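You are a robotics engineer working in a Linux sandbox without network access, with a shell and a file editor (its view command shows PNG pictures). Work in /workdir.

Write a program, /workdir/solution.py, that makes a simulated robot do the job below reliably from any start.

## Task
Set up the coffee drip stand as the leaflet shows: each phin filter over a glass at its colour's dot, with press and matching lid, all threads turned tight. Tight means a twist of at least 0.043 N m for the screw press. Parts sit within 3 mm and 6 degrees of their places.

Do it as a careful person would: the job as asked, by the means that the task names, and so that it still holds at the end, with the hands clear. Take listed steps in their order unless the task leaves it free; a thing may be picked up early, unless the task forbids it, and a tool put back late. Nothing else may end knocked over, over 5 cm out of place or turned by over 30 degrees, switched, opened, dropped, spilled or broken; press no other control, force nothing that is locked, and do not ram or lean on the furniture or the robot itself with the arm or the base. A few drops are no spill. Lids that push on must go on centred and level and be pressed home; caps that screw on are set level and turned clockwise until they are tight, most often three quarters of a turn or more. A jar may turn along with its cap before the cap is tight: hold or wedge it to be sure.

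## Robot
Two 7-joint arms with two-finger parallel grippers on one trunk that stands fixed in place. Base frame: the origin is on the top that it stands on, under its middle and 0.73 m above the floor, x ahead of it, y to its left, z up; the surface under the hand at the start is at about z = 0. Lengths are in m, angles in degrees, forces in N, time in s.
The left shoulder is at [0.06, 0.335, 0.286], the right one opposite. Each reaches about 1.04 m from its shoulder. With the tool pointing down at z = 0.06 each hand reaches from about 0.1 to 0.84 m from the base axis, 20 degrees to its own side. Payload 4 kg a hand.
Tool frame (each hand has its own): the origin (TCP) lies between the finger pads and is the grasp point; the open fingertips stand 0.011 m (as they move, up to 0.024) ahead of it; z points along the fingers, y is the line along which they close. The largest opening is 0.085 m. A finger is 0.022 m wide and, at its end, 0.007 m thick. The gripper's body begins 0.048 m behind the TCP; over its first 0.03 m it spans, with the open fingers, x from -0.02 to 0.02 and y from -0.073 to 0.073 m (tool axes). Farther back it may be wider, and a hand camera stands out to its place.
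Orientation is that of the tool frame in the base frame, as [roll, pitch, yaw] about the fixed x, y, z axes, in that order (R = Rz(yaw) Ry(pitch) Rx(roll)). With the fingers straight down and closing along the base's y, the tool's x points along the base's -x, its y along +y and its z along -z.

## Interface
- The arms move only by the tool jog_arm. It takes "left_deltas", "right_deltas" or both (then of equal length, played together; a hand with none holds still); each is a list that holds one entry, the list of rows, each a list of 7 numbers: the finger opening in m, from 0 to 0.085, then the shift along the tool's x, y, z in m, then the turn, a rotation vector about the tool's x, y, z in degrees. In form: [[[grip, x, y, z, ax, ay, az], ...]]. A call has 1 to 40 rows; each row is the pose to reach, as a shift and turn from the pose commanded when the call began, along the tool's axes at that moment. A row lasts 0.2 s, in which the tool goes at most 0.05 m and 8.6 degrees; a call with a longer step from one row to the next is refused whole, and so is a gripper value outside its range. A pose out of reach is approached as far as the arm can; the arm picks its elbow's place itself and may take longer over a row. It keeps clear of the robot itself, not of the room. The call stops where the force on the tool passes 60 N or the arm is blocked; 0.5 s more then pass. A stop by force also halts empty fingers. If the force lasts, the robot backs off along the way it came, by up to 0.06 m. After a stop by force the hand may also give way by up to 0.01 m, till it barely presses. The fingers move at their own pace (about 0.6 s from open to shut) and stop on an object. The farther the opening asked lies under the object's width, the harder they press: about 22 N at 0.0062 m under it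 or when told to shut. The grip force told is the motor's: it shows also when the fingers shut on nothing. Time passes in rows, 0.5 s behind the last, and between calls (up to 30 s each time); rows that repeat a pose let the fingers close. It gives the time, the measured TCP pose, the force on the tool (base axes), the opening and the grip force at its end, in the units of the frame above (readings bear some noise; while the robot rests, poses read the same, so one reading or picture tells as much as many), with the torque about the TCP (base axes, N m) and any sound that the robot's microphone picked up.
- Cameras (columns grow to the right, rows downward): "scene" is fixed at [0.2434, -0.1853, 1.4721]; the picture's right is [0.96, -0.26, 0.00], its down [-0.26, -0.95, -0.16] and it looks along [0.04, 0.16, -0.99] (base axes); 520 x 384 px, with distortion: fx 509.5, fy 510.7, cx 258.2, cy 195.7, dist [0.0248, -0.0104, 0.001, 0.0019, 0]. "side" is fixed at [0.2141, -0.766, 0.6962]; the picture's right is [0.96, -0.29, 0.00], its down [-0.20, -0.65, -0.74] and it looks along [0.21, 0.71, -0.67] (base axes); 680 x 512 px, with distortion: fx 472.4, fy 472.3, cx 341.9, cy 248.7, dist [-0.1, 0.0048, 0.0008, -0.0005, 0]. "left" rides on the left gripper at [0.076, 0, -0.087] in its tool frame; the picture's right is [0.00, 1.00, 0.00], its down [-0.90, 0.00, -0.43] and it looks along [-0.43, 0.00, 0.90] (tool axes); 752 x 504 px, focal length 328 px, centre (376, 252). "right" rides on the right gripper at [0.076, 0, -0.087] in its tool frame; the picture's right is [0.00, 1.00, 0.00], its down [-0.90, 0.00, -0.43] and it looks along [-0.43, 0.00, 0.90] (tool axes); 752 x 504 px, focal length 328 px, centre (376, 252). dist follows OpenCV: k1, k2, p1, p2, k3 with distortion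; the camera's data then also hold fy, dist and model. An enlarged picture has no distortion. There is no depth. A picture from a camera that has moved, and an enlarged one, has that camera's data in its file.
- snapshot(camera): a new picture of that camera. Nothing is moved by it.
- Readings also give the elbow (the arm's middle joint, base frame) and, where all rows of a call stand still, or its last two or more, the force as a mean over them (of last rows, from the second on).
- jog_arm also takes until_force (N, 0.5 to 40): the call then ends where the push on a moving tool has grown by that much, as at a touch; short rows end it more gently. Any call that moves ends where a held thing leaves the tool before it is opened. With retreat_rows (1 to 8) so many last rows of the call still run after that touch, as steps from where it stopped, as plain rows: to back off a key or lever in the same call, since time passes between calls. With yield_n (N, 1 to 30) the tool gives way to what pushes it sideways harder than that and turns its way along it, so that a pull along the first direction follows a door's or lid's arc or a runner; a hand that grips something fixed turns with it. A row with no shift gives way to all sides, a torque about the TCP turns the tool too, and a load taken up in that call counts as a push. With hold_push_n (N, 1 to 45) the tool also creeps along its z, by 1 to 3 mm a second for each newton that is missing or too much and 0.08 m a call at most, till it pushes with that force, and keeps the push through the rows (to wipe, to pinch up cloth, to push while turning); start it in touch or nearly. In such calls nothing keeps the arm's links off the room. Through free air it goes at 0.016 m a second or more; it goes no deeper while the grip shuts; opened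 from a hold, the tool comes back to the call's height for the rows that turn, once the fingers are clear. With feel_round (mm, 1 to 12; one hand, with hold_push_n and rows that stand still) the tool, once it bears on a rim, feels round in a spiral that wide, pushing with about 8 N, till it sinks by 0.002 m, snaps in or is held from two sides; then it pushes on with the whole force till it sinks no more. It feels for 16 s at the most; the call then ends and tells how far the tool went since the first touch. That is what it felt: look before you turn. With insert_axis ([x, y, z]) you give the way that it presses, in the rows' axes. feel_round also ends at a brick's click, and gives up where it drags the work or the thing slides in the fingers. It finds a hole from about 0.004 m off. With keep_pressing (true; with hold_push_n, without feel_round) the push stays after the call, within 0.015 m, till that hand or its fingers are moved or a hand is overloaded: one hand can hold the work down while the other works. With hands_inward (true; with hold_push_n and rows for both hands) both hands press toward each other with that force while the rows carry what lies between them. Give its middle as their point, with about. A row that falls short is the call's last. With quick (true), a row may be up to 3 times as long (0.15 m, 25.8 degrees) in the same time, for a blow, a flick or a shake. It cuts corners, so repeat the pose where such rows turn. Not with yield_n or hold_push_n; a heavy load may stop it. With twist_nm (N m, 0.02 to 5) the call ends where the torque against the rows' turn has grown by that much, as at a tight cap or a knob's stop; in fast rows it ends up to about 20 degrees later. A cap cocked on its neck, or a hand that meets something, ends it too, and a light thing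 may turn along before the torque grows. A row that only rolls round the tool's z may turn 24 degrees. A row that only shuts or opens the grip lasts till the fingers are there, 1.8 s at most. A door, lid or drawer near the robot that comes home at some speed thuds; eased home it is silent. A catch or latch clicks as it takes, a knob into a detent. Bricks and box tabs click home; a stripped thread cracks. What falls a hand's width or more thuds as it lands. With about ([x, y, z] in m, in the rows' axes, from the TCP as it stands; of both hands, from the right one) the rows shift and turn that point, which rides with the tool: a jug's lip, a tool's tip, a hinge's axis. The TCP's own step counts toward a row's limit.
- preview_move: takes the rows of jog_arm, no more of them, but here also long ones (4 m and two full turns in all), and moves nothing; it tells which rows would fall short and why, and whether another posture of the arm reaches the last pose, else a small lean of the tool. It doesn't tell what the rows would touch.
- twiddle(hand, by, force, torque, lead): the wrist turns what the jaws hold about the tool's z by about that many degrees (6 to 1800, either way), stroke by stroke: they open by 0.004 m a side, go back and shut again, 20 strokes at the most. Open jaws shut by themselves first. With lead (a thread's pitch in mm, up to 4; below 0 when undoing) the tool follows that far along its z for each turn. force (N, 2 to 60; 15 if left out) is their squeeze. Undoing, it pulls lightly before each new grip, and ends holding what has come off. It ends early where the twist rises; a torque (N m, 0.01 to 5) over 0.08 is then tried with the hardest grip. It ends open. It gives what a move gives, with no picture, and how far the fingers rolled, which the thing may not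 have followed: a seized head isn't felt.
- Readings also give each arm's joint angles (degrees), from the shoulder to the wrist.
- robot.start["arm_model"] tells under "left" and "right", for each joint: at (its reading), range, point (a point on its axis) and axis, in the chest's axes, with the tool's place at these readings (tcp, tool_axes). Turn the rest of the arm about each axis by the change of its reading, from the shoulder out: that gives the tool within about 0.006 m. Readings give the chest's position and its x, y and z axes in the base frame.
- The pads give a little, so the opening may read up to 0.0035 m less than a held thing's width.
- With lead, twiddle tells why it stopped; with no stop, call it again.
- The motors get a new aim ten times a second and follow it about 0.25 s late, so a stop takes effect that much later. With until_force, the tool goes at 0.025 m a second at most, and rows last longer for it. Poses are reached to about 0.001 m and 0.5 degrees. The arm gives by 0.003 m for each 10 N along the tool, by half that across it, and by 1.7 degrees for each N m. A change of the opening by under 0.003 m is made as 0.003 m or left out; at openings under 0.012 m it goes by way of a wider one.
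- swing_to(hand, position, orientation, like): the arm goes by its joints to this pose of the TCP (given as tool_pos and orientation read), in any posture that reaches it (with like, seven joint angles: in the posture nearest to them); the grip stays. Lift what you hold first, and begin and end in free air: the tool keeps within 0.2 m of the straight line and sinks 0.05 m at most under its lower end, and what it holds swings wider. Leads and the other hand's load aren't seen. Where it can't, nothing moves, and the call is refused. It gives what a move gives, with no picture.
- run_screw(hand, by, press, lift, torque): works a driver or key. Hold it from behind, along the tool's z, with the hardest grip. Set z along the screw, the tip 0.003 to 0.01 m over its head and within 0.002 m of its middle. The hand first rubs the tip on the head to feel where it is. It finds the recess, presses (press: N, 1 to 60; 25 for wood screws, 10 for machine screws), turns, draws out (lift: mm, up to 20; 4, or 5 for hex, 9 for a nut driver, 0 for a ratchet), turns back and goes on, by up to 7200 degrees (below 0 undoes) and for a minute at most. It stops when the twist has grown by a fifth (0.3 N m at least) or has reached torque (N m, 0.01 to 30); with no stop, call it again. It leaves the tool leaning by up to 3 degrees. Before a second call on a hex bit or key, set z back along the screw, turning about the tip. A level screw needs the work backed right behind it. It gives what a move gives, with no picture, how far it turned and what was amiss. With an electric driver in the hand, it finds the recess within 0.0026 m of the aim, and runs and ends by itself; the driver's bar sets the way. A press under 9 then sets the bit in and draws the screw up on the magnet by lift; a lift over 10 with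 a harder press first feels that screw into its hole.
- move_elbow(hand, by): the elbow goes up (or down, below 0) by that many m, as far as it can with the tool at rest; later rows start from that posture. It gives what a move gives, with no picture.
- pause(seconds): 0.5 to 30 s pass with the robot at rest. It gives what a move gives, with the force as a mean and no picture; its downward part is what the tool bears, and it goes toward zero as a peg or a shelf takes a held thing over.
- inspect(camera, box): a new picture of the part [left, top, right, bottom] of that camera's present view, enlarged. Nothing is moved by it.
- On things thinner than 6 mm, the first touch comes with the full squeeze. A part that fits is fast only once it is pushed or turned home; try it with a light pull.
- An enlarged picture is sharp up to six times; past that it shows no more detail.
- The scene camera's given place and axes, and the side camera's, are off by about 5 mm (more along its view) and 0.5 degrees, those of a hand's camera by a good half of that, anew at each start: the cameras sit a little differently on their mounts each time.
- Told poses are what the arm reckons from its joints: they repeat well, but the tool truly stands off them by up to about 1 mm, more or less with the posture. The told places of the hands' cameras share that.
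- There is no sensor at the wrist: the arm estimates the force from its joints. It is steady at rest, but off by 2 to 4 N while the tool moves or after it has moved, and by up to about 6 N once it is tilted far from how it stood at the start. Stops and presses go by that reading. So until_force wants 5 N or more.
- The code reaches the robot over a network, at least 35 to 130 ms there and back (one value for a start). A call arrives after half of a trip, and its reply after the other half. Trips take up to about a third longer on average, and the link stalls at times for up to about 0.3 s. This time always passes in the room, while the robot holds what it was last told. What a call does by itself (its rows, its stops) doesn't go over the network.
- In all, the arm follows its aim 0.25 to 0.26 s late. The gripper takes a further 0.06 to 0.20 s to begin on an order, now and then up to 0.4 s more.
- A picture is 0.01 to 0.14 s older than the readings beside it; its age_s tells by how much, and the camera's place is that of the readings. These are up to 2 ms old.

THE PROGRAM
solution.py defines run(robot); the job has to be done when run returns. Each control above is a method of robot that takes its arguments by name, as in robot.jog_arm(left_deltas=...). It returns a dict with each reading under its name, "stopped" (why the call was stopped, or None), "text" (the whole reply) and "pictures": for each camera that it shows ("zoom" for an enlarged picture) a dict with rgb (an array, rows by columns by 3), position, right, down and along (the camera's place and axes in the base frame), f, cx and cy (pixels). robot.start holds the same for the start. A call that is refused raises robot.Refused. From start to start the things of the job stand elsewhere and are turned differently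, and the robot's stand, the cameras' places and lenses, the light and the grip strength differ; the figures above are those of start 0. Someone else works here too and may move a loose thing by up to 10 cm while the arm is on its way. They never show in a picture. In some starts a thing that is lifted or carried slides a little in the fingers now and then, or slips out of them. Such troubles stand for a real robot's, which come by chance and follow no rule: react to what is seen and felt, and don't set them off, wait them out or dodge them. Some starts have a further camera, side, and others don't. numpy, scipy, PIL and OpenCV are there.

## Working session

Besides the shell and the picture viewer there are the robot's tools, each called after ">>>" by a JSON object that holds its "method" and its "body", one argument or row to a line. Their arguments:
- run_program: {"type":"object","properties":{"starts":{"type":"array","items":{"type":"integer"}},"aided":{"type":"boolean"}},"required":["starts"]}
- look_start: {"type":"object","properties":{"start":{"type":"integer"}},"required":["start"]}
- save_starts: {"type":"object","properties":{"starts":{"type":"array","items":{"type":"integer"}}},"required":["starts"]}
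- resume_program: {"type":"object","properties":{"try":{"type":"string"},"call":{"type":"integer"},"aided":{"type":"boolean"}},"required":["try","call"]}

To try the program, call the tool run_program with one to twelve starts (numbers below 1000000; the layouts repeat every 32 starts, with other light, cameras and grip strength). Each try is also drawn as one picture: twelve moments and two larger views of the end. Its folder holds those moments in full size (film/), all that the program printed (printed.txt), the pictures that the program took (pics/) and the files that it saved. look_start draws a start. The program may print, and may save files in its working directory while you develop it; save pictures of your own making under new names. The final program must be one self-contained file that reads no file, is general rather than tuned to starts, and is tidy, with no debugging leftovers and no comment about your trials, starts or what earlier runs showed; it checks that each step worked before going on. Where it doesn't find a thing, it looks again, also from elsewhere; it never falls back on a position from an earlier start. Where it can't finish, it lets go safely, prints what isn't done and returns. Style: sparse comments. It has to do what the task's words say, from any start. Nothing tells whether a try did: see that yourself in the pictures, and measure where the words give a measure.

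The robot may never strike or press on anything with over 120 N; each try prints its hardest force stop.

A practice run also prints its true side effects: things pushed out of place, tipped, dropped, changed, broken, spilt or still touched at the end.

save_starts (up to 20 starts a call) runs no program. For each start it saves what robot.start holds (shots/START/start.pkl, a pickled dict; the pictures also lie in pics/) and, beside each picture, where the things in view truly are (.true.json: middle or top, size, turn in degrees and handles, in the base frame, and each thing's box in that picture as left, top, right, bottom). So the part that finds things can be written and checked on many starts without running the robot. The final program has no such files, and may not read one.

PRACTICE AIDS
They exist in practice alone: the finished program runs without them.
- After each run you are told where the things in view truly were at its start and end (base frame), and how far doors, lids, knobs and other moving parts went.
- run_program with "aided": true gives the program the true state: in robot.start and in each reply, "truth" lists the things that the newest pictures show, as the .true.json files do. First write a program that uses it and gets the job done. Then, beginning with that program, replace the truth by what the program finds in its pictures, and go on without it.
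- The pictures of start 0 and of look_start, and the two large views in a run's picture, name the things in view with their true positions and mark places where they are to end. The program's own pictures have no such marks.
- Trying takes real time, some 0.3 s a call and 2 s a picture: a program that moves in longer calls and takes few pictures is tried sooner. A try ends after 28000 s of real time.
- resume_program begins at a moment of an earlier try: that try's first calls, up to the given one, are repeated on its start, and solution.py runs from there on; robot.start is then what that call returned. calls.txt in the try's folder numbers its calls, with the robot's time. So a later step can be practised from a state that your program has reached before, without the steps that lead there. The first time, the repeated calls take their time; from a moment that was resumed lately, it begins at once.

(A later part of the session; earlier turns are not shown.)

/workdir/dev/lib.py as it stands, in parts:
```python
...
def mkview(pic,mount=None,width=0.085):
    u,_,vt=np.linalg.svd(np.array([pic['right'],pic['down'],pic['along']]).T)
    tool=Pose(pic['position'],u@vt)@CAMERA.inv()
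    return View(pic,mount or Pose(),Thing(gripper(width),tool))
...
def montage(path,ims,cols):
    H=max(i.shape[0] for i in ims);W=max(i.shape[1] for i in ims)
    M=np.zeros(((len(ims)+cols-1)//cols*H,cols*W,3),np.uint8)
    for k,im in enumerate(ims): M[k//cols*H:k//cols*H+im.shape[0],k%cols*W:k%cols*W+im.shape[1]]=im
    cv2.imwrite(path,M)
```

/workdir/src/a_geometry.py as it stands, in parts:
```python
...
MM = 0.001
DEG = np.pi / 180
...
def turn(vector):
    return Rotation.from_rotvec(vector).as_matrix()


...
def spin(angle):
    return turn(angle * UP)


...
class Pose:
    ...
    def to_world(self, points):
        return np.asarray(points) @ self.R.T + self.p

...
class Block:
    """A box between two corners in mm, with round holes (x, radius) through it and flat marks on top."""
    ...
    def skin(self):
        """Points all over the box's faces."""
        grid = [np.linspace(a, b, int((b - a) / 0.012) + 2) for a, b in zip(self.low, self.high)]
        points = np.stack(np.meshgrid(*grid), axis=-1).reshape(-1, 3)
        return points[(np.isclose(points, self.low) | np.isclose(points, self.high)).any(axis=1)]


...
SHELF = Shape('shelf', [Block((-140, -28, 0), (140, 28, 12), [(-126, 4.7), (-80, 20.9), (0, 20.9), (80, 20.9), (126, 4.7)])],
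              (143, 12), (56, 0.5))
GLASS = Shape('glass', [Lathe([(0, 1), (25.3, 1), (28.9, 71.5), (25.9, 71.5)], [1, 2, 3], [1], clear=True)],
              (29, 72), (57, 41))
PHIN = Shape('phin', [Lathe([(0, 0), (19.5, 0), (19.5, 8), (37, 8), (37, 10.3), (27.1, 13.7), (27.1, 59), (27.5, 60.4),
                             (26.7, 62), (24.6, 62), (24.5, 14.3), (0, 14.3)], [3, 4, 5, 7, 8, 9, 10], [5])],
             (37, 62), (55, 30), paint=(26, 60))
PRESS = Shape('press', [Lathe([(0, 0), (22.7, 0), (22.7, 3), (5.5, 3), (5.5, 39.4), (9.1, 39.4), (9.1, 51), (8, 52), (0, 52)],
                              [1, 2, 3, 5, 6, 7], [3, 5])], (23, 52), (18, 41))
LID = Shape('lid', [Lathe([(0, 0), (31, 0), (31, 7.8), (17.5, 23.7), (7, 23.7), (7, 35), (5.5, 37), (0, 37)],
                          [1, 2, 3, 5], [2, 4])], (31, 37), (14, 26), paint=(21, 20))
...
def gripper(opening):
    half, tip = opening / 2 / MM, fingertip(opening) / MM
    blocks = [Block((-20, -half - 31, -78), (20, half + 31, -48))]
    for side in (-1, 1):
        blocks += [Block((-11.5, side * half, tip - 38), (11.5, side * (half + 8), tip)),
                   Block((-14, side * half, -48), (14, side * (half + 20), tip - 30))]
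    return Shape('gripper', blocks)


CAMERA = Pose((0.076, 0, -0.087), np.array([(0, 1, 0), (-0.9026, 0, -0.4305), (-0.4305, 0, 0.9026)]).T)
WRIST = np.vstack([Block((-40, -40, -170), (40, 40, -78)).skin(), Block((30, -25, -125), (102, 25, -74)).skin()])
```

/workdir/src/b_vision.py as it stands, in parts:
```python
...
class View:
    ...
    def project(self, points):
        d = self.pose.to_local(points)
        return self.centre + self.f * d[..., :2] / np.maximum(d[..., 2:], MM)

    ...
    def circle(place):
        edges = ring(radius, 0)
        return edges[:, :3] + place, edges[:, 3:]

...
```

```bash
cd /workdir; cat src/c_hand.py src/d_job.py src/z_exp1.py; cat dev/lib.py dev/mont.py dev/t6.py
```

```text
FLIP = np.diag([-1.0, 1, -1])
TOOL_LENGTH, SHORTEST, LONGEST = 0.31, 0.258, 0.715


class Dropped(Trouble):
    """The thing has left the fingers."""


def pointing_down(yaw, lean=0.0):
    """A tool orientation. The camera looks toward yaw, and the wrist leans away from it."""
    return spin(yaw) @ turn([0, lean, 0]) @ FLIP


class Hand:
    def __init__(self, robot, name):
        self.robot, self.name, self.side = robot, name, 1 if name == 'left' else -1
        self.shoulder = np.add(robot.start['chest position'], robot.start['arm_model'][name]['point'][1])
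        self.mount = Pose()
        self.load = self.held = None
        self.note(robot.start)
        self.grip = min(self.opening, 0.085)

    def note(self, reply):
        key = self.name + '_'
        self.pose = Pose(reply[key + 'tool_pos'],
                         Rotation.from_euler('xyz', reply[key + 'orientation'], degrees=True).as_matrix())
        self.opening, self.joints = reply[key + 'gripper_width'], np.array(reply[key + 'joint angles']) * DEG
        self.force, self.torque = np.array(reply[key + 'force']), np.array(reply[key + 'torque'])
        if self.load:
            self.load.pose = self.pose @ self.held
        return reply

    def wrist(self, pose):
        return pose.p - TOOL_LENGTH * pose.axis - self.shoulder

    def bearing(self, pose):
        x, y, _ = self.wrist(pose)
        return np.arctan2(y, x)

    def roll(self, pose):
        """About how far the last joint is from the middle of its range."""
        level = turn(swing(pose.axis, -UP)) @ pose.R
        return wrap(np.arctan2(level[1, 0], level[0, 0]) - self.bearing(pose))

    def reaches(self, pose):
        return SHORTEST < np.linalg.norm(self.wrist(pose)) < LONGEST and abs(self.roll(pose)) < 140 * DEG

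    def rows(self, poses):
        steps = [self.pose.inv() @ pose for pose in poses]
        return {self.name + '_deltas': [[np.r_[self.grip, s.p, rotvec(s.R) / DEG].tolist() for s in steps]]}

    def jog(self, poses, **options):
        """Goes through the poses and returns why it stopped, if it did."""
        for i in range(0, len(poses), 40):
            stopped = self.note(self.robot.jog_arm(**self.rows(poses[i:i + 40]), **options))['stopped']
            if self.load and self.opening < self.load.shape.width - 7 * MM:
                raise Dropped(f'the {self.load} slipped out of the fingers')
            if stopped:
                return stopped
        return None

    def route(self, *goals, step=0.045):
        """Poses through the goals, turning the way round that the last joint allows."""
        last_joint = -self.side * self.joints[6]
        a, roll, poses = self.pose, last_joint + wrap(self.roll(self.pose) - last_joint), []
        for b in goals:
            lean_a, lean_b = swing(-UP, a.axis), swing(-UP, b.axis)
            yaw_a, yaw_b = roll + self.bearing(a) + np.pi, self.roll(b) + self.bearing(b) + np.pi
            turning = abs(yaw_b - yaw_a) + np.linalg.norm(lean_b - lean_a)
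            n = int(max(np.linalg.norm(b.p - a.p) / step, turning / (8.3 * DEG))) + 1
            poses += [Pose(a.p + t * (b.p - a.p), turn(lean_a + t * (lean_b - lean_a)) @ pointing_down(yaw_a + t * (yaw_b - yaw_a)))
                      for t in np.arange(1, n + 1) / n]
            a, roll = b, self.roll(b)
        return poses

    def move(self, *goals, step=0.045):
        for _ in range(2):
            stopped = self.jog(self.route(*goals, step=step))
            if stopped:
                raise Trouble(f'the {self.name} arm stopped: {stopped}')
            goals, off = goals[-1:], goals[-1].inv() @ self.pose
            if np.linalg.norm(off.p) < 3 * MM and np.linalg.norm(rotvec(off.R)) < 1.5 * DEG:
                return
        raise Trouble(f'the {self.name} arm fell short')

    def trim(self, goal):
        """Takes out what is left of a move's error."""
        for _ in range(3):
            off = goal.inv() @ self.pose
            if np.linalg.norm(off.p[:2]) < 0.25 * MM and np.linalg.norm(rotvec(off.R)) < 0.25 * DEG:
                return
            self.jog(self.route(goal, step=0.02))

    def feel(self, goal, step, force=7):
        """Goes toward the goal; true if it touched something on the way."""
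        return bool(self.jog(self.route(goal, step=step), until_force=force))

    def set_grip(self, opening):
        self.grip = float(np.clip(opening, 0, 0.085))
        self.jog([self.pose])

    def look(self, *things):
        """A picture, enlarged to show the things if some are given."""
        picture = None
        if things:
            camera = self.pose @ CAMERA @ self.mount
            d = camera.to_local(np.vstack([thing.edges(camera.p)[0] for thing in things]))
            whole = self.robot.start['pictures'][self.name]
            size = np.array(whole['rgb'].shape[1::-1])
            uv = np.clip((whole['cx'], whole['cy']) + whole['f'] * d[:, :2] / np.maximum(d[:, 2:], 0.02), 0, size)
            part = size * max(((np.ptp(uv, axis=0) + 50) / size).max(), 0.3)
            if part[0] < 0.9 * size[0]:
                corner = np.clip((uv.min(axis=0) + uv.max(axis=0) - part) / 2, 0, size - part)
                box = np.r_[corner, corner + part].astype(int).tolist()
                picture = self.robot.inspect(camera=self.name, box=box)['pictures']['zoom']
        picture = picture or self.robot.snapshot(camera=self.name)['pictures'][self.name]
        return View(picture, self.mount, Thing(gripper(self.opening), self.pose))


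FIXTURES = [Thing(Shape('robot', [Lathe([(0, 0), (r, 0), (r, top), (0, top)], [1], [])]), Pose((x, y, 0)))
            for x, y, r, top in ((0.02, 0, 55, 900), (0.06, 0.335, 55, 350), (0.06, -0.335, 55, 350))]
FLOOR, HOVER = 6.5 * MM, 30 * MM
SEATS = {GLASS: (14, 4), SHELF: (98, 20), PHIN: (4, 8), PRESS: (30, 32), LID: (56, 12)}


class Job:
    def __init__(self, robot):
        self.robot = robot
        self.hands = self.right, self.left = Hand(robot, 'right'), Hand(robot, 'left')
        self.things, self.stand = [], None

    def others(self, *things):
        return [t for t in self.things if t not in things]

    def travel(self, hand, goal):
        """Up, across and down, clear of everything."""
        hang = 0.03 if hand.load is None else hand.pose.p[2] - hand.load.pose.p[2]
        top = max([0.12] + [t.pose.p[2] + t.shape.height for t in self.others(hand.load)])
        level = max(top + 0.02 + hang, 0.19)
        ends = [p.raised(level - p.p[2]) for p in (hand.pose, goal) ]
        way = [e for e, p in zip(ends, (hand.pose, goal)) if p.p[2] < level - 2 * MM]
        hand.move(*way, goal)

    def park(self, hand):
        place = np.array([0.3, hand.side * 0.55, 0.3])
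        if np.linalg.norm(hand.pose.p - place) > 0.02:
            self.travel(hand, Pose(place, pointing_down(hand.bearing(Pose(place, FLIP)) + np.pi)))

    def use(self, hand):
        self.park(self.left if hand is self.right else self.right)
        return hand

    def overview(self, hand, x, y, roll=0.0, height=0.27):
        """A picture from straight above a place."""
        yaw = hand.bearing(Pose((x, y, 0), FLIP)) + np.pi + roll
        R = pointing_down(yaw, 8 * DEG)
        self.travel(hand, Pose(np.array([x, y, height]) - R @ CAMERA.p * [1, 1, 0], R))
        return hand.look()

    def calibrate(self, hand):
        """Finds how the camera sits on the hand, from pictures of the stand."""
        x, y, _ = self.stand.pose.p
        bearing = hand.bearing(Pose((x, y, 0), FLIP))
        views = []
        for shift, z, roll in ((0.07, 0.28, 90), (-0.07, 0.28, 90), (0, 0.17, 90), (0, 0.17, -90), (0, 0.3, -90)):
            self.travel(hand, Pose((max(x, 0.26) + shift, y, z), pointing_down(bearing + np.pi + roll * DEG)))
            views.append(hand.look())
        return views

    def room(self, pose, opening, *ignored):
        """How far the hand at a pose stays from everything else."""
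        points = pose.to_world(np.vstack([WRIST] + [block.skin() for block in gripper(opening).solids]))
        if points[:, 2].min() < FLOOR:
            return -1
        near = [t for t in self.others(*ignored) + FIXTURES if np.linalg.norm((t.middle - pose.p)[:2]) < t.shape.radius + 0.25]
        return min([t.gap(points).min() for t in near] + [0.015])

    def best_turn(self, hand, pose, grasp, thing, opening):
        """The cost of the best way to turn a grasp about a thing at a pose, and the thing's frame for it."""
        best = np.inf, None
        for angle in np.arange(0, 360, 15 if thing.shape.round else 180) * DEG:
            frame = pose @ Pose(R=spin(angle))
            tool = frame @ grasp
            if tool.axis[2] < -0.5 and hand.reaches(tool) and hand.reaches(tool.raised(0.06)):
                room = self.room(tool, opening, thing)
                cost = (hand.roll(tool) / 2) ** 2 + 4 * (1 - room / 0.015) ** 2
                if room > 2 * MM and cost < best[0]:
                    best = cost, frame
        return best

    def plan(self, thing, goal):
        shape, options = thing.shape, []
        for lean in np.array((0, -8, -15, -22, -30) if shape in (GLASS, PHIN, LID) else (0,)) * DEG:
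            R = pointing_down(0, lean)
            tips = UP * (shape.tips + (0.011 * abs(np.sin(lean)) if shape is LID else 0))
            depth = min((shape.height - shape.tips) / 2, 0.015)
            grasp = Pose(tips + UP * depth - R[:, 2] * (fingertip(shape.width) - depth), R)
            for hand in self.hands:
                pick, frame = self.best_turn(hand, thing.pose, grasp, thing, min(shape.width + 0.024, 0.085))
                if frame:
                    place, target = self.best_turn(hand, goal, grasp, thing, shape.width + 0.01)
                    if target:
                        far = 5 * (hand.side * thing.pose.p[1] < -0.05)
                        options.append((pick + place + far + 6 * abs(lean), hand, grasp, frame, target))
        if not options:
            raise Trouble(f'no grasp takes the {thing} to its place')
        return min(options, key=lambda option: option[0])[1:]

    def pick(self, hand, thing, grasp):
        shape = thing.shape
        hand.grip = min(shape.width + 0.024, 0.085)
        above = shape.height - shape.tips + 0.015
        self.travel(hand, (thing.pose @ grasp).raised(above + HOVER))
        free = freedom(3, 2, 1) if shape.round else freedom(4, 3, (3, 2), 2)
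        quality = fit([hand.look(thing)], thing, free, 5 * MM, self.others(thing))
        print('pick', thing, hand.name, quality, thing.pose.p, thing.pose.tilt / DEG, hand.joints / DEG)
        goal = thing.pose @ grasp
        hand.move(goal.raised(above))
        hand.trim(goal.raised(above))
        touched = hand.feel(goal, 5 * MM)
        print('  down', touched, (hand.pose.p - goal.p) / MM, hand.force)
        hand.set_grip(0)
        print('  shut', hand.opening, hand.force)
        hand.load, hand.held = thing, hand.pose.inv() @ thing.pose

    def place(self, hand, thing, support, x, target):
        shape = thing.shape
        z, entry = np.array(SEATS[shape]) * MM
        turned = support.pose.R.T @ target.R

        def tool():
            return support.pose @ Pose((x, 0, z), turned) @ hand.held.inv()

        self.travel(hand, tool().raised(entry + 0.015))
        view = hand.look(thing, support)
        before = hand.held
        q1 = fit([view], thing, freedom((2, 0.7), 2, (0.7, 3), 0 if shape.round else 0.7), 4 * MM, self.others(thing))
        hand.held = hand.pose.inv() @ thing.pose
        old = support.pose
        q2 = fit([view], support, freedom(2, 0.5, 0, 0 if support.shape.round else 1), 4 * MM, self.others(support))
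        print('place', thing, round(q1, 2), round(q2, 2), 'held', hand.held.p / MM, 'change', (hand.held.p - before.p) / MM, rotvec(hand.held.R @ before.R.T) / DEG, 'support', (support.pose.p - old.p) / MM, hand.joints / DEG)
        goal = tool()
        hand.move(goal.raised(entry + 3 * MM))
        hand.trim(goal.raised(entry + 3 * MM))
        print('  above', (hand.pose.p - goal.p) / MM, hand.force)
        if shape is PRESS:
            return goal
        touched = hand.feel(goal.raised(-8 * MM), 1.5 * MM, 6)
        print('  down', touched, (hand.pose.p - goal.p) / MM, hand.force)
        hand.load = None
        hand.set_grip(shape.width + 0.012)
        hand.move(hand.pose.raised(shape.height - shape.tips + 0.03))
        view = hand.look(thing)
        q1 = fit([view], thing, freedom(2, 2, 1, 0 if shape.round else 1), 4 * MM, self.others(thing))
        q2 = fit([view], support, freedom(2, 0.5, 0, 0 if support.shape.round else 1), 4 * MM, self.others(support))
        print('  after', round(q1, 2), round(q2, 2), support.pose.to_local(thing.pose.p) / MM, thing.pose.tilt / DEG)

    def bring(self, thing, support, x):
        goal = support.pose @ Pose((x, 0, SEATS[thing.shape][0] * MM))
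        hand, grasp, thing.pose, target = self.plan(thing, goal)
        self.pick(self.use(hand), thing, grasp)
        return hand, self.place(hand, thing, support, x, target)

import pickle
np.set_printoptions(precision=2, suppress=True, linewidth=200)
KIND={'drip stand':STAND,'filter shelf':SHELF,'drip glass':GLASS,'screw press':PRESS}
for c in HUES: KIND[c+' phin']=PHIN;KIND[c+' phin lid']=LID
def save(job,name):
    pickle.dump(dict(things=[(t.shape.name,t.colour,t.pose.p,t.pose.R) for t in job.things],
        hands=[(h.mount.p,h.mount.R,h.grip,h.load and job.things.index(h.load),h.held and (h.held.p,h.held.R)) for h in job.hands]),open(name+'.pkl','wb'))
def run(robot):
    job=Job(robot)
    for t in robot.start['truth']:
        if t['name'] in KIND:
            sh=KIND[t['name']]
            job.things.append(Thing(sh,Pose([*t['centre'][:2],t['foot_top_z'][0]],spin(t['yaw']*DEG)),t['name'].split()[0] if sh.paint else None))
    print([str(t) for t in job.things])
    of=lambda sh:[t for t in job.things if t.shape is sh]
    job.stand=stand=of(STAND)[0]; shelf=of(SHELF)[0]
    for hand in job.left,job.right:
        views=job.calibrate(job.use(hand))
        for k in (1,2,3,4,5): q=fit(views[:k],stand,freedom(3,0.3,0,2),12*MM,mount=hand.mount)
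        q=fit(views,stand,freedom(3,0.01,0,2),2*MM,mount=hand.mount)
        print(hand.name,q,hand.mount.p/MM,rotvec(hand.mount.R)/DEG,stand.pose.p/MM,rotvec(stand.pose.R)/DEG)
        for v in views:
            t=Thing(STAND,stand.pose); q=fit([v],t,freedom(3,3,0,2),2*MM); print('   ',round(q,2),(t.pose.p-stand.pose.p)/MM,rotvec(t.pose.R@stand.pose.R.T)/DEG)
        job.overview(hand,0.32,hand.side*0.33)
    for g,x in zip(of(GLASS),(-PITCH,0,PITCH)): job.bring(g,stand,x)
    job.bring(shelf,stand,0)
    phins={t.colour:t for t in of(PHIN)}
    for c,x in zip(('gold','red','blue'),(-PITCH,0,PITCH)):
        job.bring(phins[c],shelf,shelf.pose.to_local(stand.pose.to_world((x,0,0)))[0].round(2))
    job.bring(of(PRESS)[1],phins['red'],0)
    save(job,'state')
import sys,json,pickle,time
exec(open('/workdir/src/a_geometry.py').read()+open('/workdir/src/b_vision.py').read())
def mkview(pic,mount=None,width=0.085):
    u,_,vt=np.linalg.svd(np.array([pic['right'],pic['down'],pic['along']]).T)
    tool=Pose(pic['position'],u@vt)@CAMERA.inv()
    return View(pic,mount or Pose(),Thing(gripper(width),tool))
def draw(v,things,im=None,sc=1,others=(),col=(0,255,0),label=None):
    if im is None: im=cv2.resize(np.clip(v.rgb[:,:,::-1],0,255).astype(np.uint8),None,fx=sc,fy=sc,interpolation=cv2.INTER_CUBIC)
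    for k,t in enumerate(things):
        P,_=t.edges(v.pose.p,[o for o in [v.fingers,*others] if o is not t])
        for u in (v.project(P)+0.5)*sc-0.5:
            if np.abs(u).max()<1e4: cv2.circle(im,tuple(np.round(u*16).astype(int)),12,col,-1,cv2.LINE_AA,4)
        if label: cv2.putText(im,label[k],tuple(np.clip(v.project(t.middle)*sc,-1e4,1e4).astype(int)),0,0.5,(255,0,255),1)
    return im
def montage(path,ims,cols):
    H=max(i.shape[0] for i in ims);W=max(i.shape[1] for i in ims)
    M=np.zeros(((len(ims)+cols-1)//cols*H,cols*W,3),np.uint8)
    for k,im in enumerate(ims): M[k//cols*H:k//cols*H+im.shape[0],k%cols*W:k%cols*W+im.shape[1]]=im
    cv2.imwrite(path,M)
import sys,cv2,numpy as np
# mont.py out cols scale files...
out,cols,sc=sys.argv[1],int(sys.argv[2]),float(sys.argv[3])
ims=[]
for f in sys.argv[4:]:
    im=cv2.imread(f); im=cv2.resize(im,None,fx=sc,fy=sc,interpolation=cv2.INTER_AREA)
    cv2.putText(im,f.split('/')[-1][:-4],(3,14),0,0.5,(255,0,255),1); ims.append(im)
H=max(i.shape[0] for i in ims);W=max(i.shape[1] for i in ims)
rows=(len(ims)+cols-1)//cols
M=np.zeros((rows*H,cols*W,3),np.uint8)
for k,im in enumerate(ims): M[k//cols*H:k//cols*H+im.shape[0],k%cols*W:k%cols*W+im.shape[1]]=im
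cv2.imwrite(out,M)
from lib import *
KIND={'drip stand':STAND,'filter shelf':SHELF,'drip glass':GLASS,'screw press':PRESS}
for c in HUES: KIND[c+' phin']=PHIN;KIND[c+' phin lid']=LID
ims=[]
for i in map(int,sys.argv[1:]):
    s=pickle.load(open(f'shots/{i}/start.pkl','rb'))
    for hand in('right','left'):
        v=mkview(s['pictures'][hand]); T=[t for t in json.load(open(f'shots/{i}/pics/000_{hand}.true.json'))['things'] if t['name'] in KIND]
        im=None
        for sh in (STAND,SHELF,GLASS,PRESS,PHIN,LID):
            t0=time.time();F=detect(v,sh);out=[]
            for q,t in F:
                d=min([np.linalg.norm(np.array(x['centre'])-t.middle) for x in T if KIND[x['name']] is sh and (not t.colour or t.colour in x['name'])]+[9])
                out.append(f"{'*' if d<0.02 else ''}{q:.2f}")
            print(i,hand,sh.name,sum(KIND[x['name']] is sh for x in T),out[:7],round(time.time()-t0,1))
            F=[f for f in F if f[0]>0.5]
            im=draw(v,[t for q,t in F],im,label=[f'{t} {q:.2f}' for q,t in F])
        ims.append(im)
montage('v/a.png',ims,2)
```

```bash
cd /workdir; ls runs/007_start0 runs/007_start0/pics; cat runs/006_start0/printed.txt; cat src/z_exp2.py; cat runs/007_start0/printed.txt | tail -40
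```

```text
runs/007_start0:
calls.txt
film
film.png
pics
printed.txt
solution.py

runs/007_start0/pics:
000_left.json
000_left.png
000_right.json
000_right.png
000_scene.json
000_scene.png
000_side.json
000_side.png
051_left.json
051_left.png
053_left.json
053_left.png
055_left.json
055_left.png
058_left.json
058_left.png
060_left.json
060_left.png
062_left.json
062_left.png
['stand', 'shelf', 'glass', 'gold phin', 'gold lid', 'glass', 'red phin', 'red lid', 'glass', 'blue phin', 'blue lid', 'press', 'press', 'press']
left 0.9406202 [-2.74 -1.32  0.94] [ 0.3  -0.1   0.26] [318.47  79.79  -0.14] [   0.     -0.   -152.18]
    0.92 [0.45 0.36 0.85] [ 0.  0. -0.]
    0.99 [-0.56  0.07  0.12] [-0.   -0.   -0.03]
    0.98 [ 0.2  -0.23  0.05] [-0.   -0.   -0.05]
    0.99 [ 0.27 -0.08 -0.08] [0.   0.   0.05]
    0.95 [-0.45  0.16  0.49] [ 0.   -0.    0.05]
right 0.9182793 [-4.77 -2.7   4.69] [ 0.27 -0.71 -0.03] [317.51  79.29  -0.06] [   0.     -0.   -152.11]
    0.98 [0.22 0.25 0.69] [-0.   -0.   -0.01]
    0.9 [-0.28  0.42  0.69] [ 0.   -0.    0.03]
    0.87 [-0.01 -0.38 -0.48] [-0.   -0.   -0.05]
    0.94 [-0.11 -0.08  0.11] [0.   0.   0.03]
    0.97 [0.4  0.07 0.46] [0.   0.   0.01]
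pick glass right 0.82975686 [ 0.21 -0.2   0.01] 0.42071932156321606 [ 98.2  13.4  67.  137.3 -14.7  46.5  20.9]
  down False [-0.51 -0.39  0.48] [ 1.3 -1.5 -0.2]
  shut 0.0554 [ 0.6 -1.4  0.5]
place glass 0.93 0.8 held [ 7.8   0.6  60.06] change [-0.88  0.49  0.12] [ 0.35 -0.08 -0.05] support [-0.86 -1.38 -0.93] [ 74.   55.7  45.3  70.6 -37.   76.5  14. ]
  above [ 0.36 -0.34  6.22] [ 0.9 -1.8 -2.2]
  down True [ 0.06 -0.14 -0.88] [ 0.5 -0.6 -1.4]
  after 0.99 0.55 [-79.38  -0.2   13.06] 0.4113262236689722
pick glass right 0.88357985 [ 0.31 -0.2   0.01] 0.2728064949329984 [ 76.4  17.5  61.7 131.7 -23.   42.2  28. ]
  down False [-0.11 -0.7  -0.38] [ 0.3 -1.8 -0.1]
  shut 0.0573 [ 1.  -2.1  0.1]
place glass 0.94 0.85 held [-0.13 -0.09 60.34] change [-0.58  0.38  0.48] [ 0.76  0.14 -0.  ] support [ 0.01 -1.17 -0.35] [ 83.9  42.9  42.7  97.4 -35.   53.7  30.4]
  above [0.76 0.34 7.06] [ 2.1 -2.3 -0.3]
  down True [-0.64  0.14 -0.74] [ 0.6 -1.9 -0.6]
  after 0.95 0.81 [-0.1  -0.69 13.55] 0.32063534043521547
pick glass right 0.8963166 [ 0.41 -0.21  0.01] 0.252336562817781 [ 58.9  28.4  56.2 117.  -30.8  50.9  40.2]
  down False [-0.23 -0.44 -0.2 ] [ 0.9 -2.5  0.8]
  shut 0.0573 [ 0.8 -2.4  0.3]
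place glass 0.93 0.9 held [-0.31  0.3  60.18] change [-0.42  1.03  0.15] [0.12 0.16 0.  ] support [ 0.24 -0.42  0.28] [ 91.9  35.8  41.7 111.2 -32.9  45.3  26.3]
  above [-0.18 -0.49  6.69] [ 1.3 -1.4 -1.1]
  down True [ 0.22  0.01 -0.31] [ 0.3 -2.2  1. ]
  after 0.98 0.69 [80.38 -0.38 13.5 ] 0.3449690372170606
Traceback (most recent call last):
  File "solution.py", line 722, in run
    job.bring(shelf,stand,0)
    ~~~~~~~~~^^^^^^^^^^^^^^^
  File "solution.py", line 693, in bring
    hand, grasp, thing.pose, target = self.plan(thing, goal)
                                      ~~~~~~~~~^^^^^^^^^^^^^
  File "solution.py", line 639, in plan
    raise Trouble(f'no grasp takes the {thing} to its place')
<run_path>.Trouble: no grasp takes the shelf to its place

np.set_printoptions(precision=2, suppress=True, linewidth=200)
def run(robot):
    job=Job(robot); A,B=job.hands
    job.travel(B,Pose((0.33,0.5,0.3),pointing_down(-150*DEG)))
    job.travel(A,Pose((0.32,0.08,0.27),pointing_down(-120*DEG)))
    print(A.joints/DEG)
    r=A.note(robot.move_elbow(hand='right',by=0.2)); print(r['t'],r['stopped'],A.joints/DEG,r['right_elbow'],r['text'][-200:])
    cmd=np.zeros(3); p0=A.pose.p.copy(); R=A.pose.R
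    def step(d,n=1):
        nonlocal cmd
        d=np.array(d)*MM; cmd=cmd+d
        r=A.note(robot.jog_arm(right_deltas=[[[0.085,*(R.T@d*k/n),0,0,0] for k in range(1,n+1)]]))
        print(r['t'],d/MM,'err',(A.pose.p-p0-cmd)/MM,rotvec(A.pose.R@R.T)/DEG,A.force,A.torque)
    for d in [(0,0,0),(0,0,0),(0.3,0,0),(0.3,0,0),(0.3,0,0),(0.3,0,0),(-0.3,0,0),(-0.3,0,0),(-0.3,0,0),(-0.3,0,0),(0,0.3,0),(0,0.3,0),(0,0.3,0),(0,-0.3,0),(0,-0.3,0),(0,-0.3,0),(0,-0.3,0),(0,0,0)]: step(d)
    for d in [(0,0,-10),(0,0,-10),(0,0,-10),(0.5,0,-3),(0,0,-3),(0,0.5,-3),(0,0,-3),(-0.5,-0.5,-3),(0,0,-3),(0,0,-3),(0,0,0),(0,0,20),(0,0,20),(0,0,-20),(20,0,0),(0,0,-10),(0,20,0),(0,0,-10)]: step(d,2)
    r=A.note(robot.pause(seconds=2)); print('pause',(A.pose.p-p0-cmd)/MM)
    job.travel(A,Pose((0.35,0.05,0.3),pointing_down(-180*DEG)))
    job.travel(B,Pose((0.35,0.33,0.4),pointing_down(-90*DEG,-50*DEG)))
    B.look()
    A.set_grip(0.018); B.look()
    job.travel(A,Pose((0.35,0.05,0.3),pointing_down(-90*DEG)))
    B.look(); A.set_grip(0.057); B.look(); A.set_grip(0.08); B.look()
    job.travel(B,Pose((0.3,0.3,0.35),pointing_down(-140*DEG,-40*DEG)))
    B.look()
    t=robot.swing_to(hand='right',position=[0.3,-0.5,0.3],orientation=[180,0,-30],like=[-35,0,0,120,0,60,0]); print(t['text'])
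    t=robot.swing_to(hand='right',position=[0.32,0.08,0.25],orientation=[180,0,100],like=[58,30,0,90,0,60,40]); print(t['text'])
40.6 [  0.   0. -10.] err [-0.1  0.1  0. ] [-0.09  0.05  0.  ] [ 1.3 -1.7 -0.3] [0.2  0.19 0.01]
pause [-0.1  0.1  0. ]
t: 63.9
left_tool_pos: [0.3001, 0.3002, 0.3501]
left_orientation: [-180.0, 40.2, 40.0]
left_force: [3.0, -0.1, -0.1]
left_torque: [-0.06, 0.4, -0.15]
left_gripper_width: 0.085
left_grasp_force: 0.1
left_joint angles: [-7.3, 15.0, 9.0, 94.8, -17.9, 107.7, -22.9]
left_elbow: [0.1681, 0.349, 0.692]
right_tool_pos: [0.3, -0.4998, 0.3002]
right_orientation: [-179.8, 0.0, -29.9]
right_force: [1.7, -0.8, 0.1]
right_torque: [0.2, 0.46, 0.2]
right_gripper_width: 0.0807
right_grasp_force: 0.0
right_joint angles: [-26.5, -0.9, 9.1, 108.9, -0.1, 72.1, 5.7]
right_elbow: [0.0518, -0.332, 0.707]
chest position: [0.0, -0.0, 0.2858]
chest axes: [[1.0, 0.0, 0.0], [0.0, 1.0, 0.0], [0.0, 0.0, 1.0]]
t: 68.3
left_tool_pos: [0.3, 0.3002, 0.3501]
left_orientation: [-180.0, 40.2, 40.0]
left_force: [3.0, -0.1, -0.1]
left_torque: [-0.04, 0.39, -0.15]
left_gripper_width: 0.085
left_grasp_force: 0.0
left_joint angles: [-7.3, 15.0, 9.0, 94.8, -17.9, 107.7, -22.9]
left_elbow: [0.1681, 0.349, 0.692]
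right_tool_pos: [0.3199, 0.0798, 0.2495]
right_orientation: [-180.0, 0.0, 100.0]
right_force: [0.1, -1.5, -1.4]
right_torque: [0.19, -0.02, -0.01]
right_gripper_width: 0.0807
right_grasp_force: 0.1
right_joint angles: [55.3, 26.7, -3.4, 82.5, 1.6, 70.9, 41.1]
right_elbow: [0.1721, -0.1779, 0.662]
chest position: [0.0, -0.0, 0.2858]
chest axes: [[1.0, 0.0, 0.0], [0.0, 1.0, 0.0], [0.0, 0.0, 1.0]]
```

View /workdir/start0/pics/000_side.png

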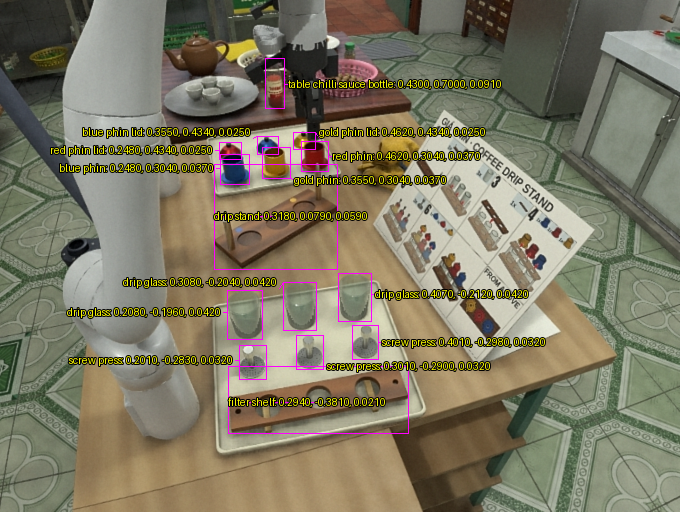

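View /workdir/start0/pics/000_scene.png

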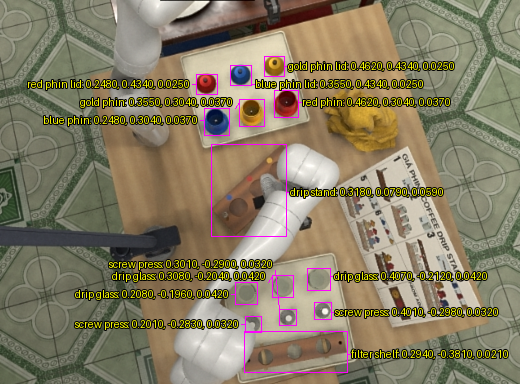

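```bash
cd /workdir; cat > dev/t7.py <<'EOF'
from lib import *
import glob,re
calls=open('runs/007_start0/calls.txt').read()
print(calls[-2500:])
EOF
python3 dev/t7.py; python3 dev/mont.py v/a.png 2 1.0 runs/007_start0/pics/05[1358]_left.png runs/007_start0/pics/06[02]_left.png
```

```text
1 4.4 s jog_arm
2 8.0 s jog_arm
3 8.9 s move_elbow
4 9.6 s jog_arm
5 10.4 s jog_arm
6 11.2 s jog_arm
7 12.0 s jog_arm
8 12.8 s jog_arm
9 13.6 s jog_arm
10 14.3 s jog_arm
11 15.1 s jog_arm
12 15.9 s jog_arm
13 16.7 s jog_arm
14 17.4 s jog_arm
15 18.2 s jog_arm
16 19.0 s jog_arm
17 19.8 s jog_arm
18 20.6 s jog_arm
19 21.4 s jog_arm
20 22.1 s jog_arm
21 22.9 s jog_arm
22 23.9 s jog_arm
23 24.9 s jog_arm
24 25.9 s jog_arm
25 26.9 s jog_arm
26 27.9 s jog_arm
27 28.9 s jog_arm
28 29.8 s jog_arm
29 30.8 s jog_arm
30 31.8 s jog_arm
31 32.8 s jog_arm
32 33.8 s jog_arm
33 34.7 s jog_arm
34 35.7 s jog_arm
35 36.7 s jog_arm
36 37.7 s jog_arm
37 38.6 s jog_arm
38 39.6 s jog_arm
39 40.6 s jog_arm
40 43.2 s pause
41 45.5 s jog_arm
42 48.8 s jog_arm
43 48.9 s snapshot
44 50.3 s jog_arm
45 50.4 s snapshot
46 53.2 s jog_arm
47 53.3 s snapshot
48 54.5 s jog_arm
49 54.6 s snapshot
50 55.8 s jog_arm
51 55.8 s snapshot
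52 58.6 s jog_arm
53 58.7 s snapshot
54 63.9 s swing_to
55 68.3 s swing_to
```

View /workdir/v/a.png

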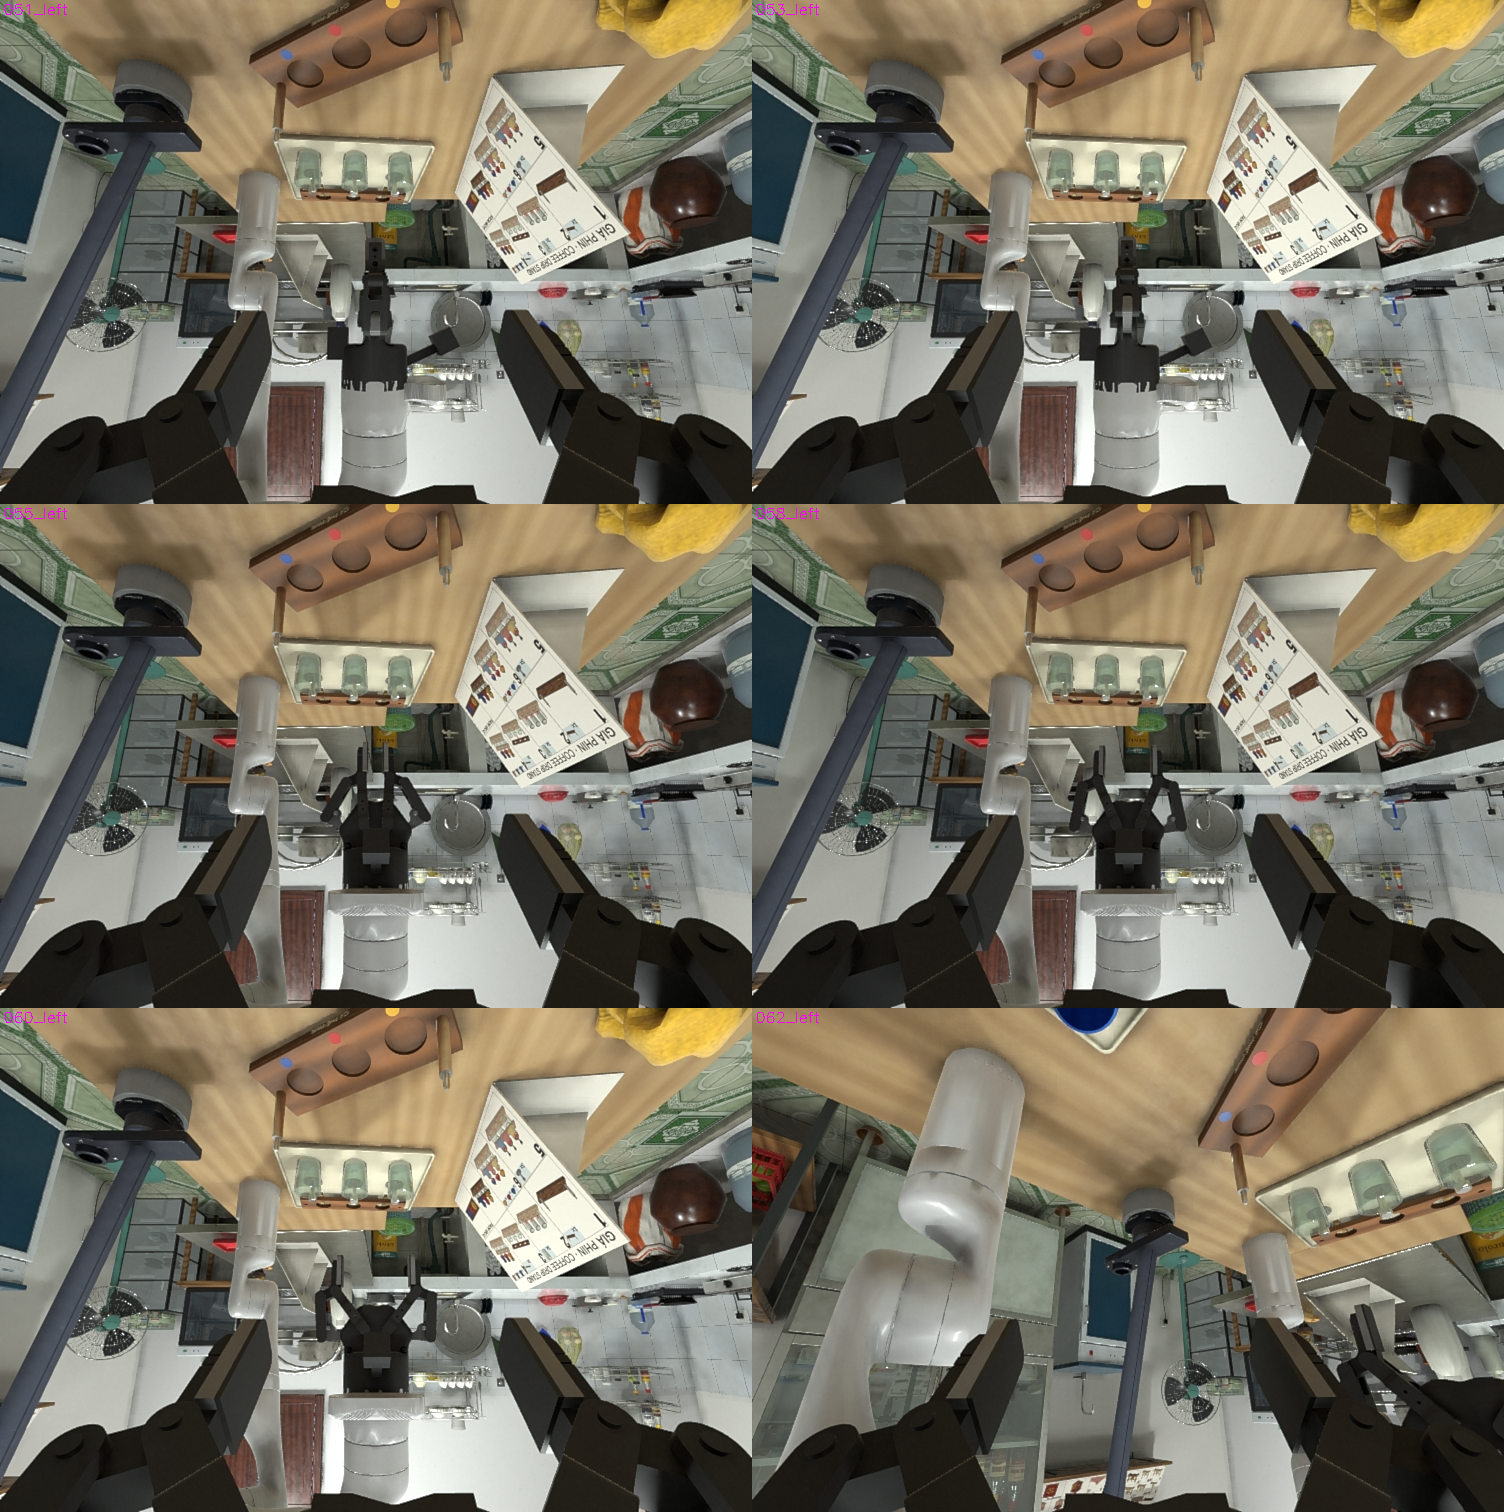

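```bash
cd /workdir; cat > dev/t7.py <<'EOF'
from lib import *
FLIP = np.diag([-1.0, 1, -1])
def pd(yaw, lean=0.0): return spin(yaw) @ turn([0, lean, 0]) @ FLIP
def load(p):
    j=json.load(open(p+'.json')); j['rgb']=cv2.imread(p+'.png')[:,:,::-1]; return j
ims=[]
mount=Pose(np.array([-2.74,-1.32,0.94])*MM,turn(np.array([0.3,-0.1,0.26])*DEG))
for n,yaw,op in (('051',-180,0.085),('053',-180,0.018),('055',-90,0.018),('058',-90,0.057),('060',-90,0.08)):
    j=load(f'runs/007_start0/pics/{n}_left')
    if 'f' not in j: print(j)
    v=mkview(j)
    pose=Pose((0.35,0.05,0.3),pd(yaw*DEG))
    v.rgb=255*(v.rgb/255)**0.55
    sc=4
    im=cv2.resize(np.clip(v.rgb[:,:,::-1],0,255).astype(np.uint8),None,fx=sc,fy=sc,interpolation=cv2.INTER_CUBIC)
    # grid in tool frame
    ax=0 if yaw==-180 else 1
    for a in range(-100,101,20):
        for z in range(-160,41,20):
            p=np.zeros(3);p[ax]=a*MM;p[2]=z*MM
            u=(v.project(pose.to_world(p))+0.5)*sc
            cv2.circle(im,tuple(u.astype(int)),3 if a==0 or z==0 else 2,(0,0,255) if a==0 or z==0 else (0,255,0),-1)
    ims.append(im[210*sc:450*sc,270*sc:490*sc][::-1,::-1].copy())
montage('v/a.png',[cv2.resize(i,None,fx=0.7,fy=0.7,interpolation=cv2.INTER_AREA) for i in ims],3)
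EOF
python3 dev/t7.py
```

```text
(no output)
```

View /workdir/v/a.png

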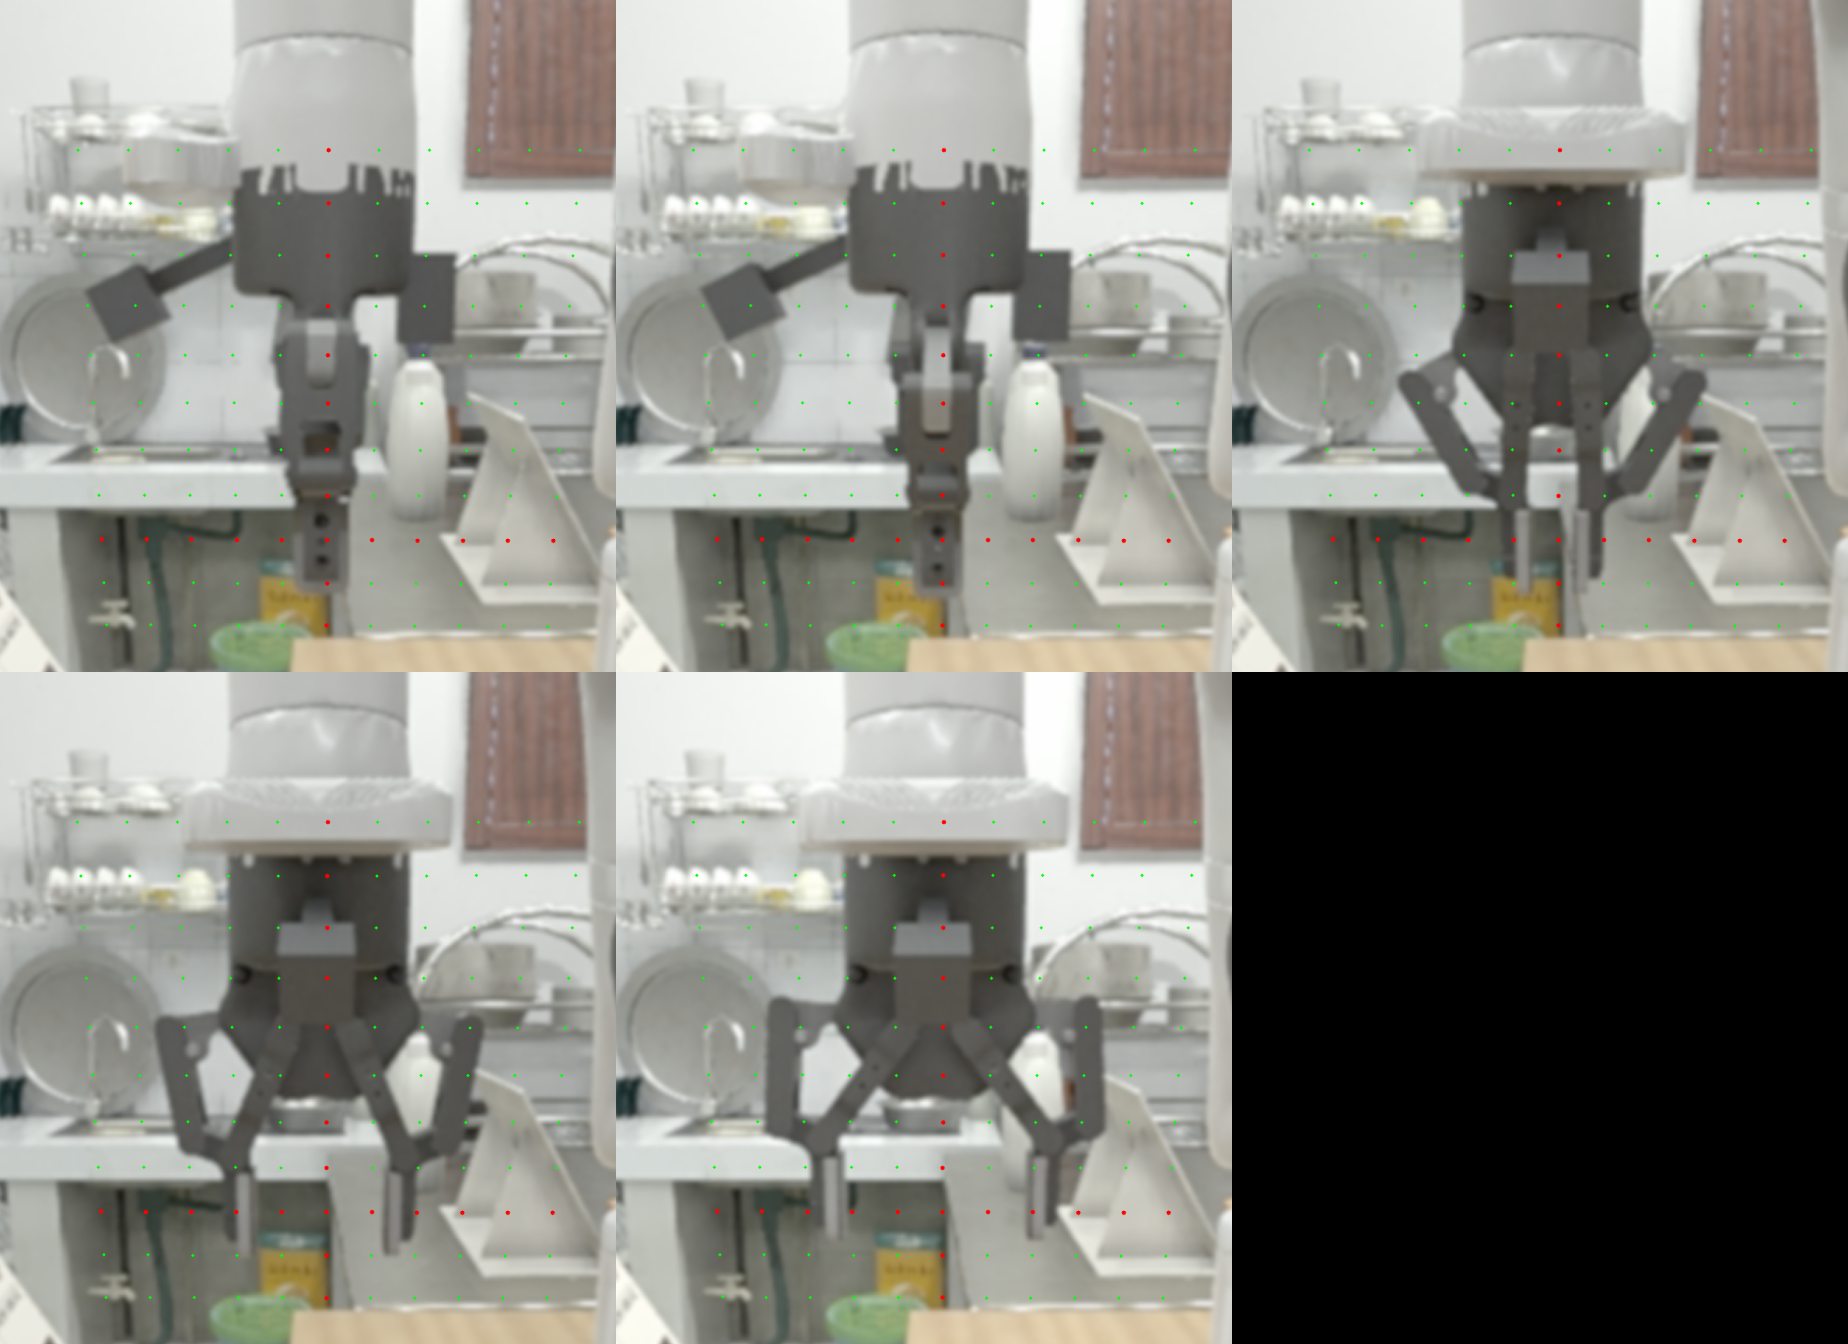

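```bash
cd /workdir/src; python3 - <<'EOF'
import re
s=open('a_geometry.py').read()
s=s.replace('''    blocks = [Block((-20, -half - 31, -78), (20, half + 31, -48))]
    for side in (-1, 1):
        blocks += [Block((-11.5, side * half, tip - 38), (11.5, side * (half + 8), tip)),
                   Block((-14, side * half, -48), (14, side * (half + 20), tip - 30))]
''','''    blocks = [Block((-20, -60 - half / 3, -90), (20, 60 + half / 3, -48))]
    for side in (-1, 1):
        blocks += [Block((-11.5, side * half, tip - 38), (11.5, side * (half + 7), tip)),
                   Block((-10, side * (half + 7), tip - 38), (10, side * (half + 12.5), tip - 5)),
                   Block((-15, side * half, -48), (15, side * (half + 33), tip - 39))]
''')
s=s.replace('''WRIST = np.vstack([Block((-40, -40, -170), (40, 40, -78)).skin(), Block((30, -25, -125), (102, 25, -74)).skin()])''',
'''WRIST = np.vstack([Block((-54, -38, -170), (40, 38, -84)).skin(), Block((40, -16, -170), (99, 16, -82)).skin()])''')
open('a_geometry.py','w').write(s)
s=open('d_job.py').read()
s=s.replace("if shape in (GLASS, PHIN, LID) else (0,)","if shape is not PRESS else (0,)")
s=s.replace("(0.011 * abs(np.sin(lean)) if shape is LID else 0)","(0.011 * abs(np.sin(lean)) if shape in (LID, SHELF) else 0)")
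s=s.replace("GLASS: (14, 4)","GLASS: (13.3, 5)")
open('d_job.py','w').write(s)
EOF
cat a_geometry.py b_vision.py c_hand.py d_job.py z_exp1.py > ../solution.py
```

```text
(no output)
```

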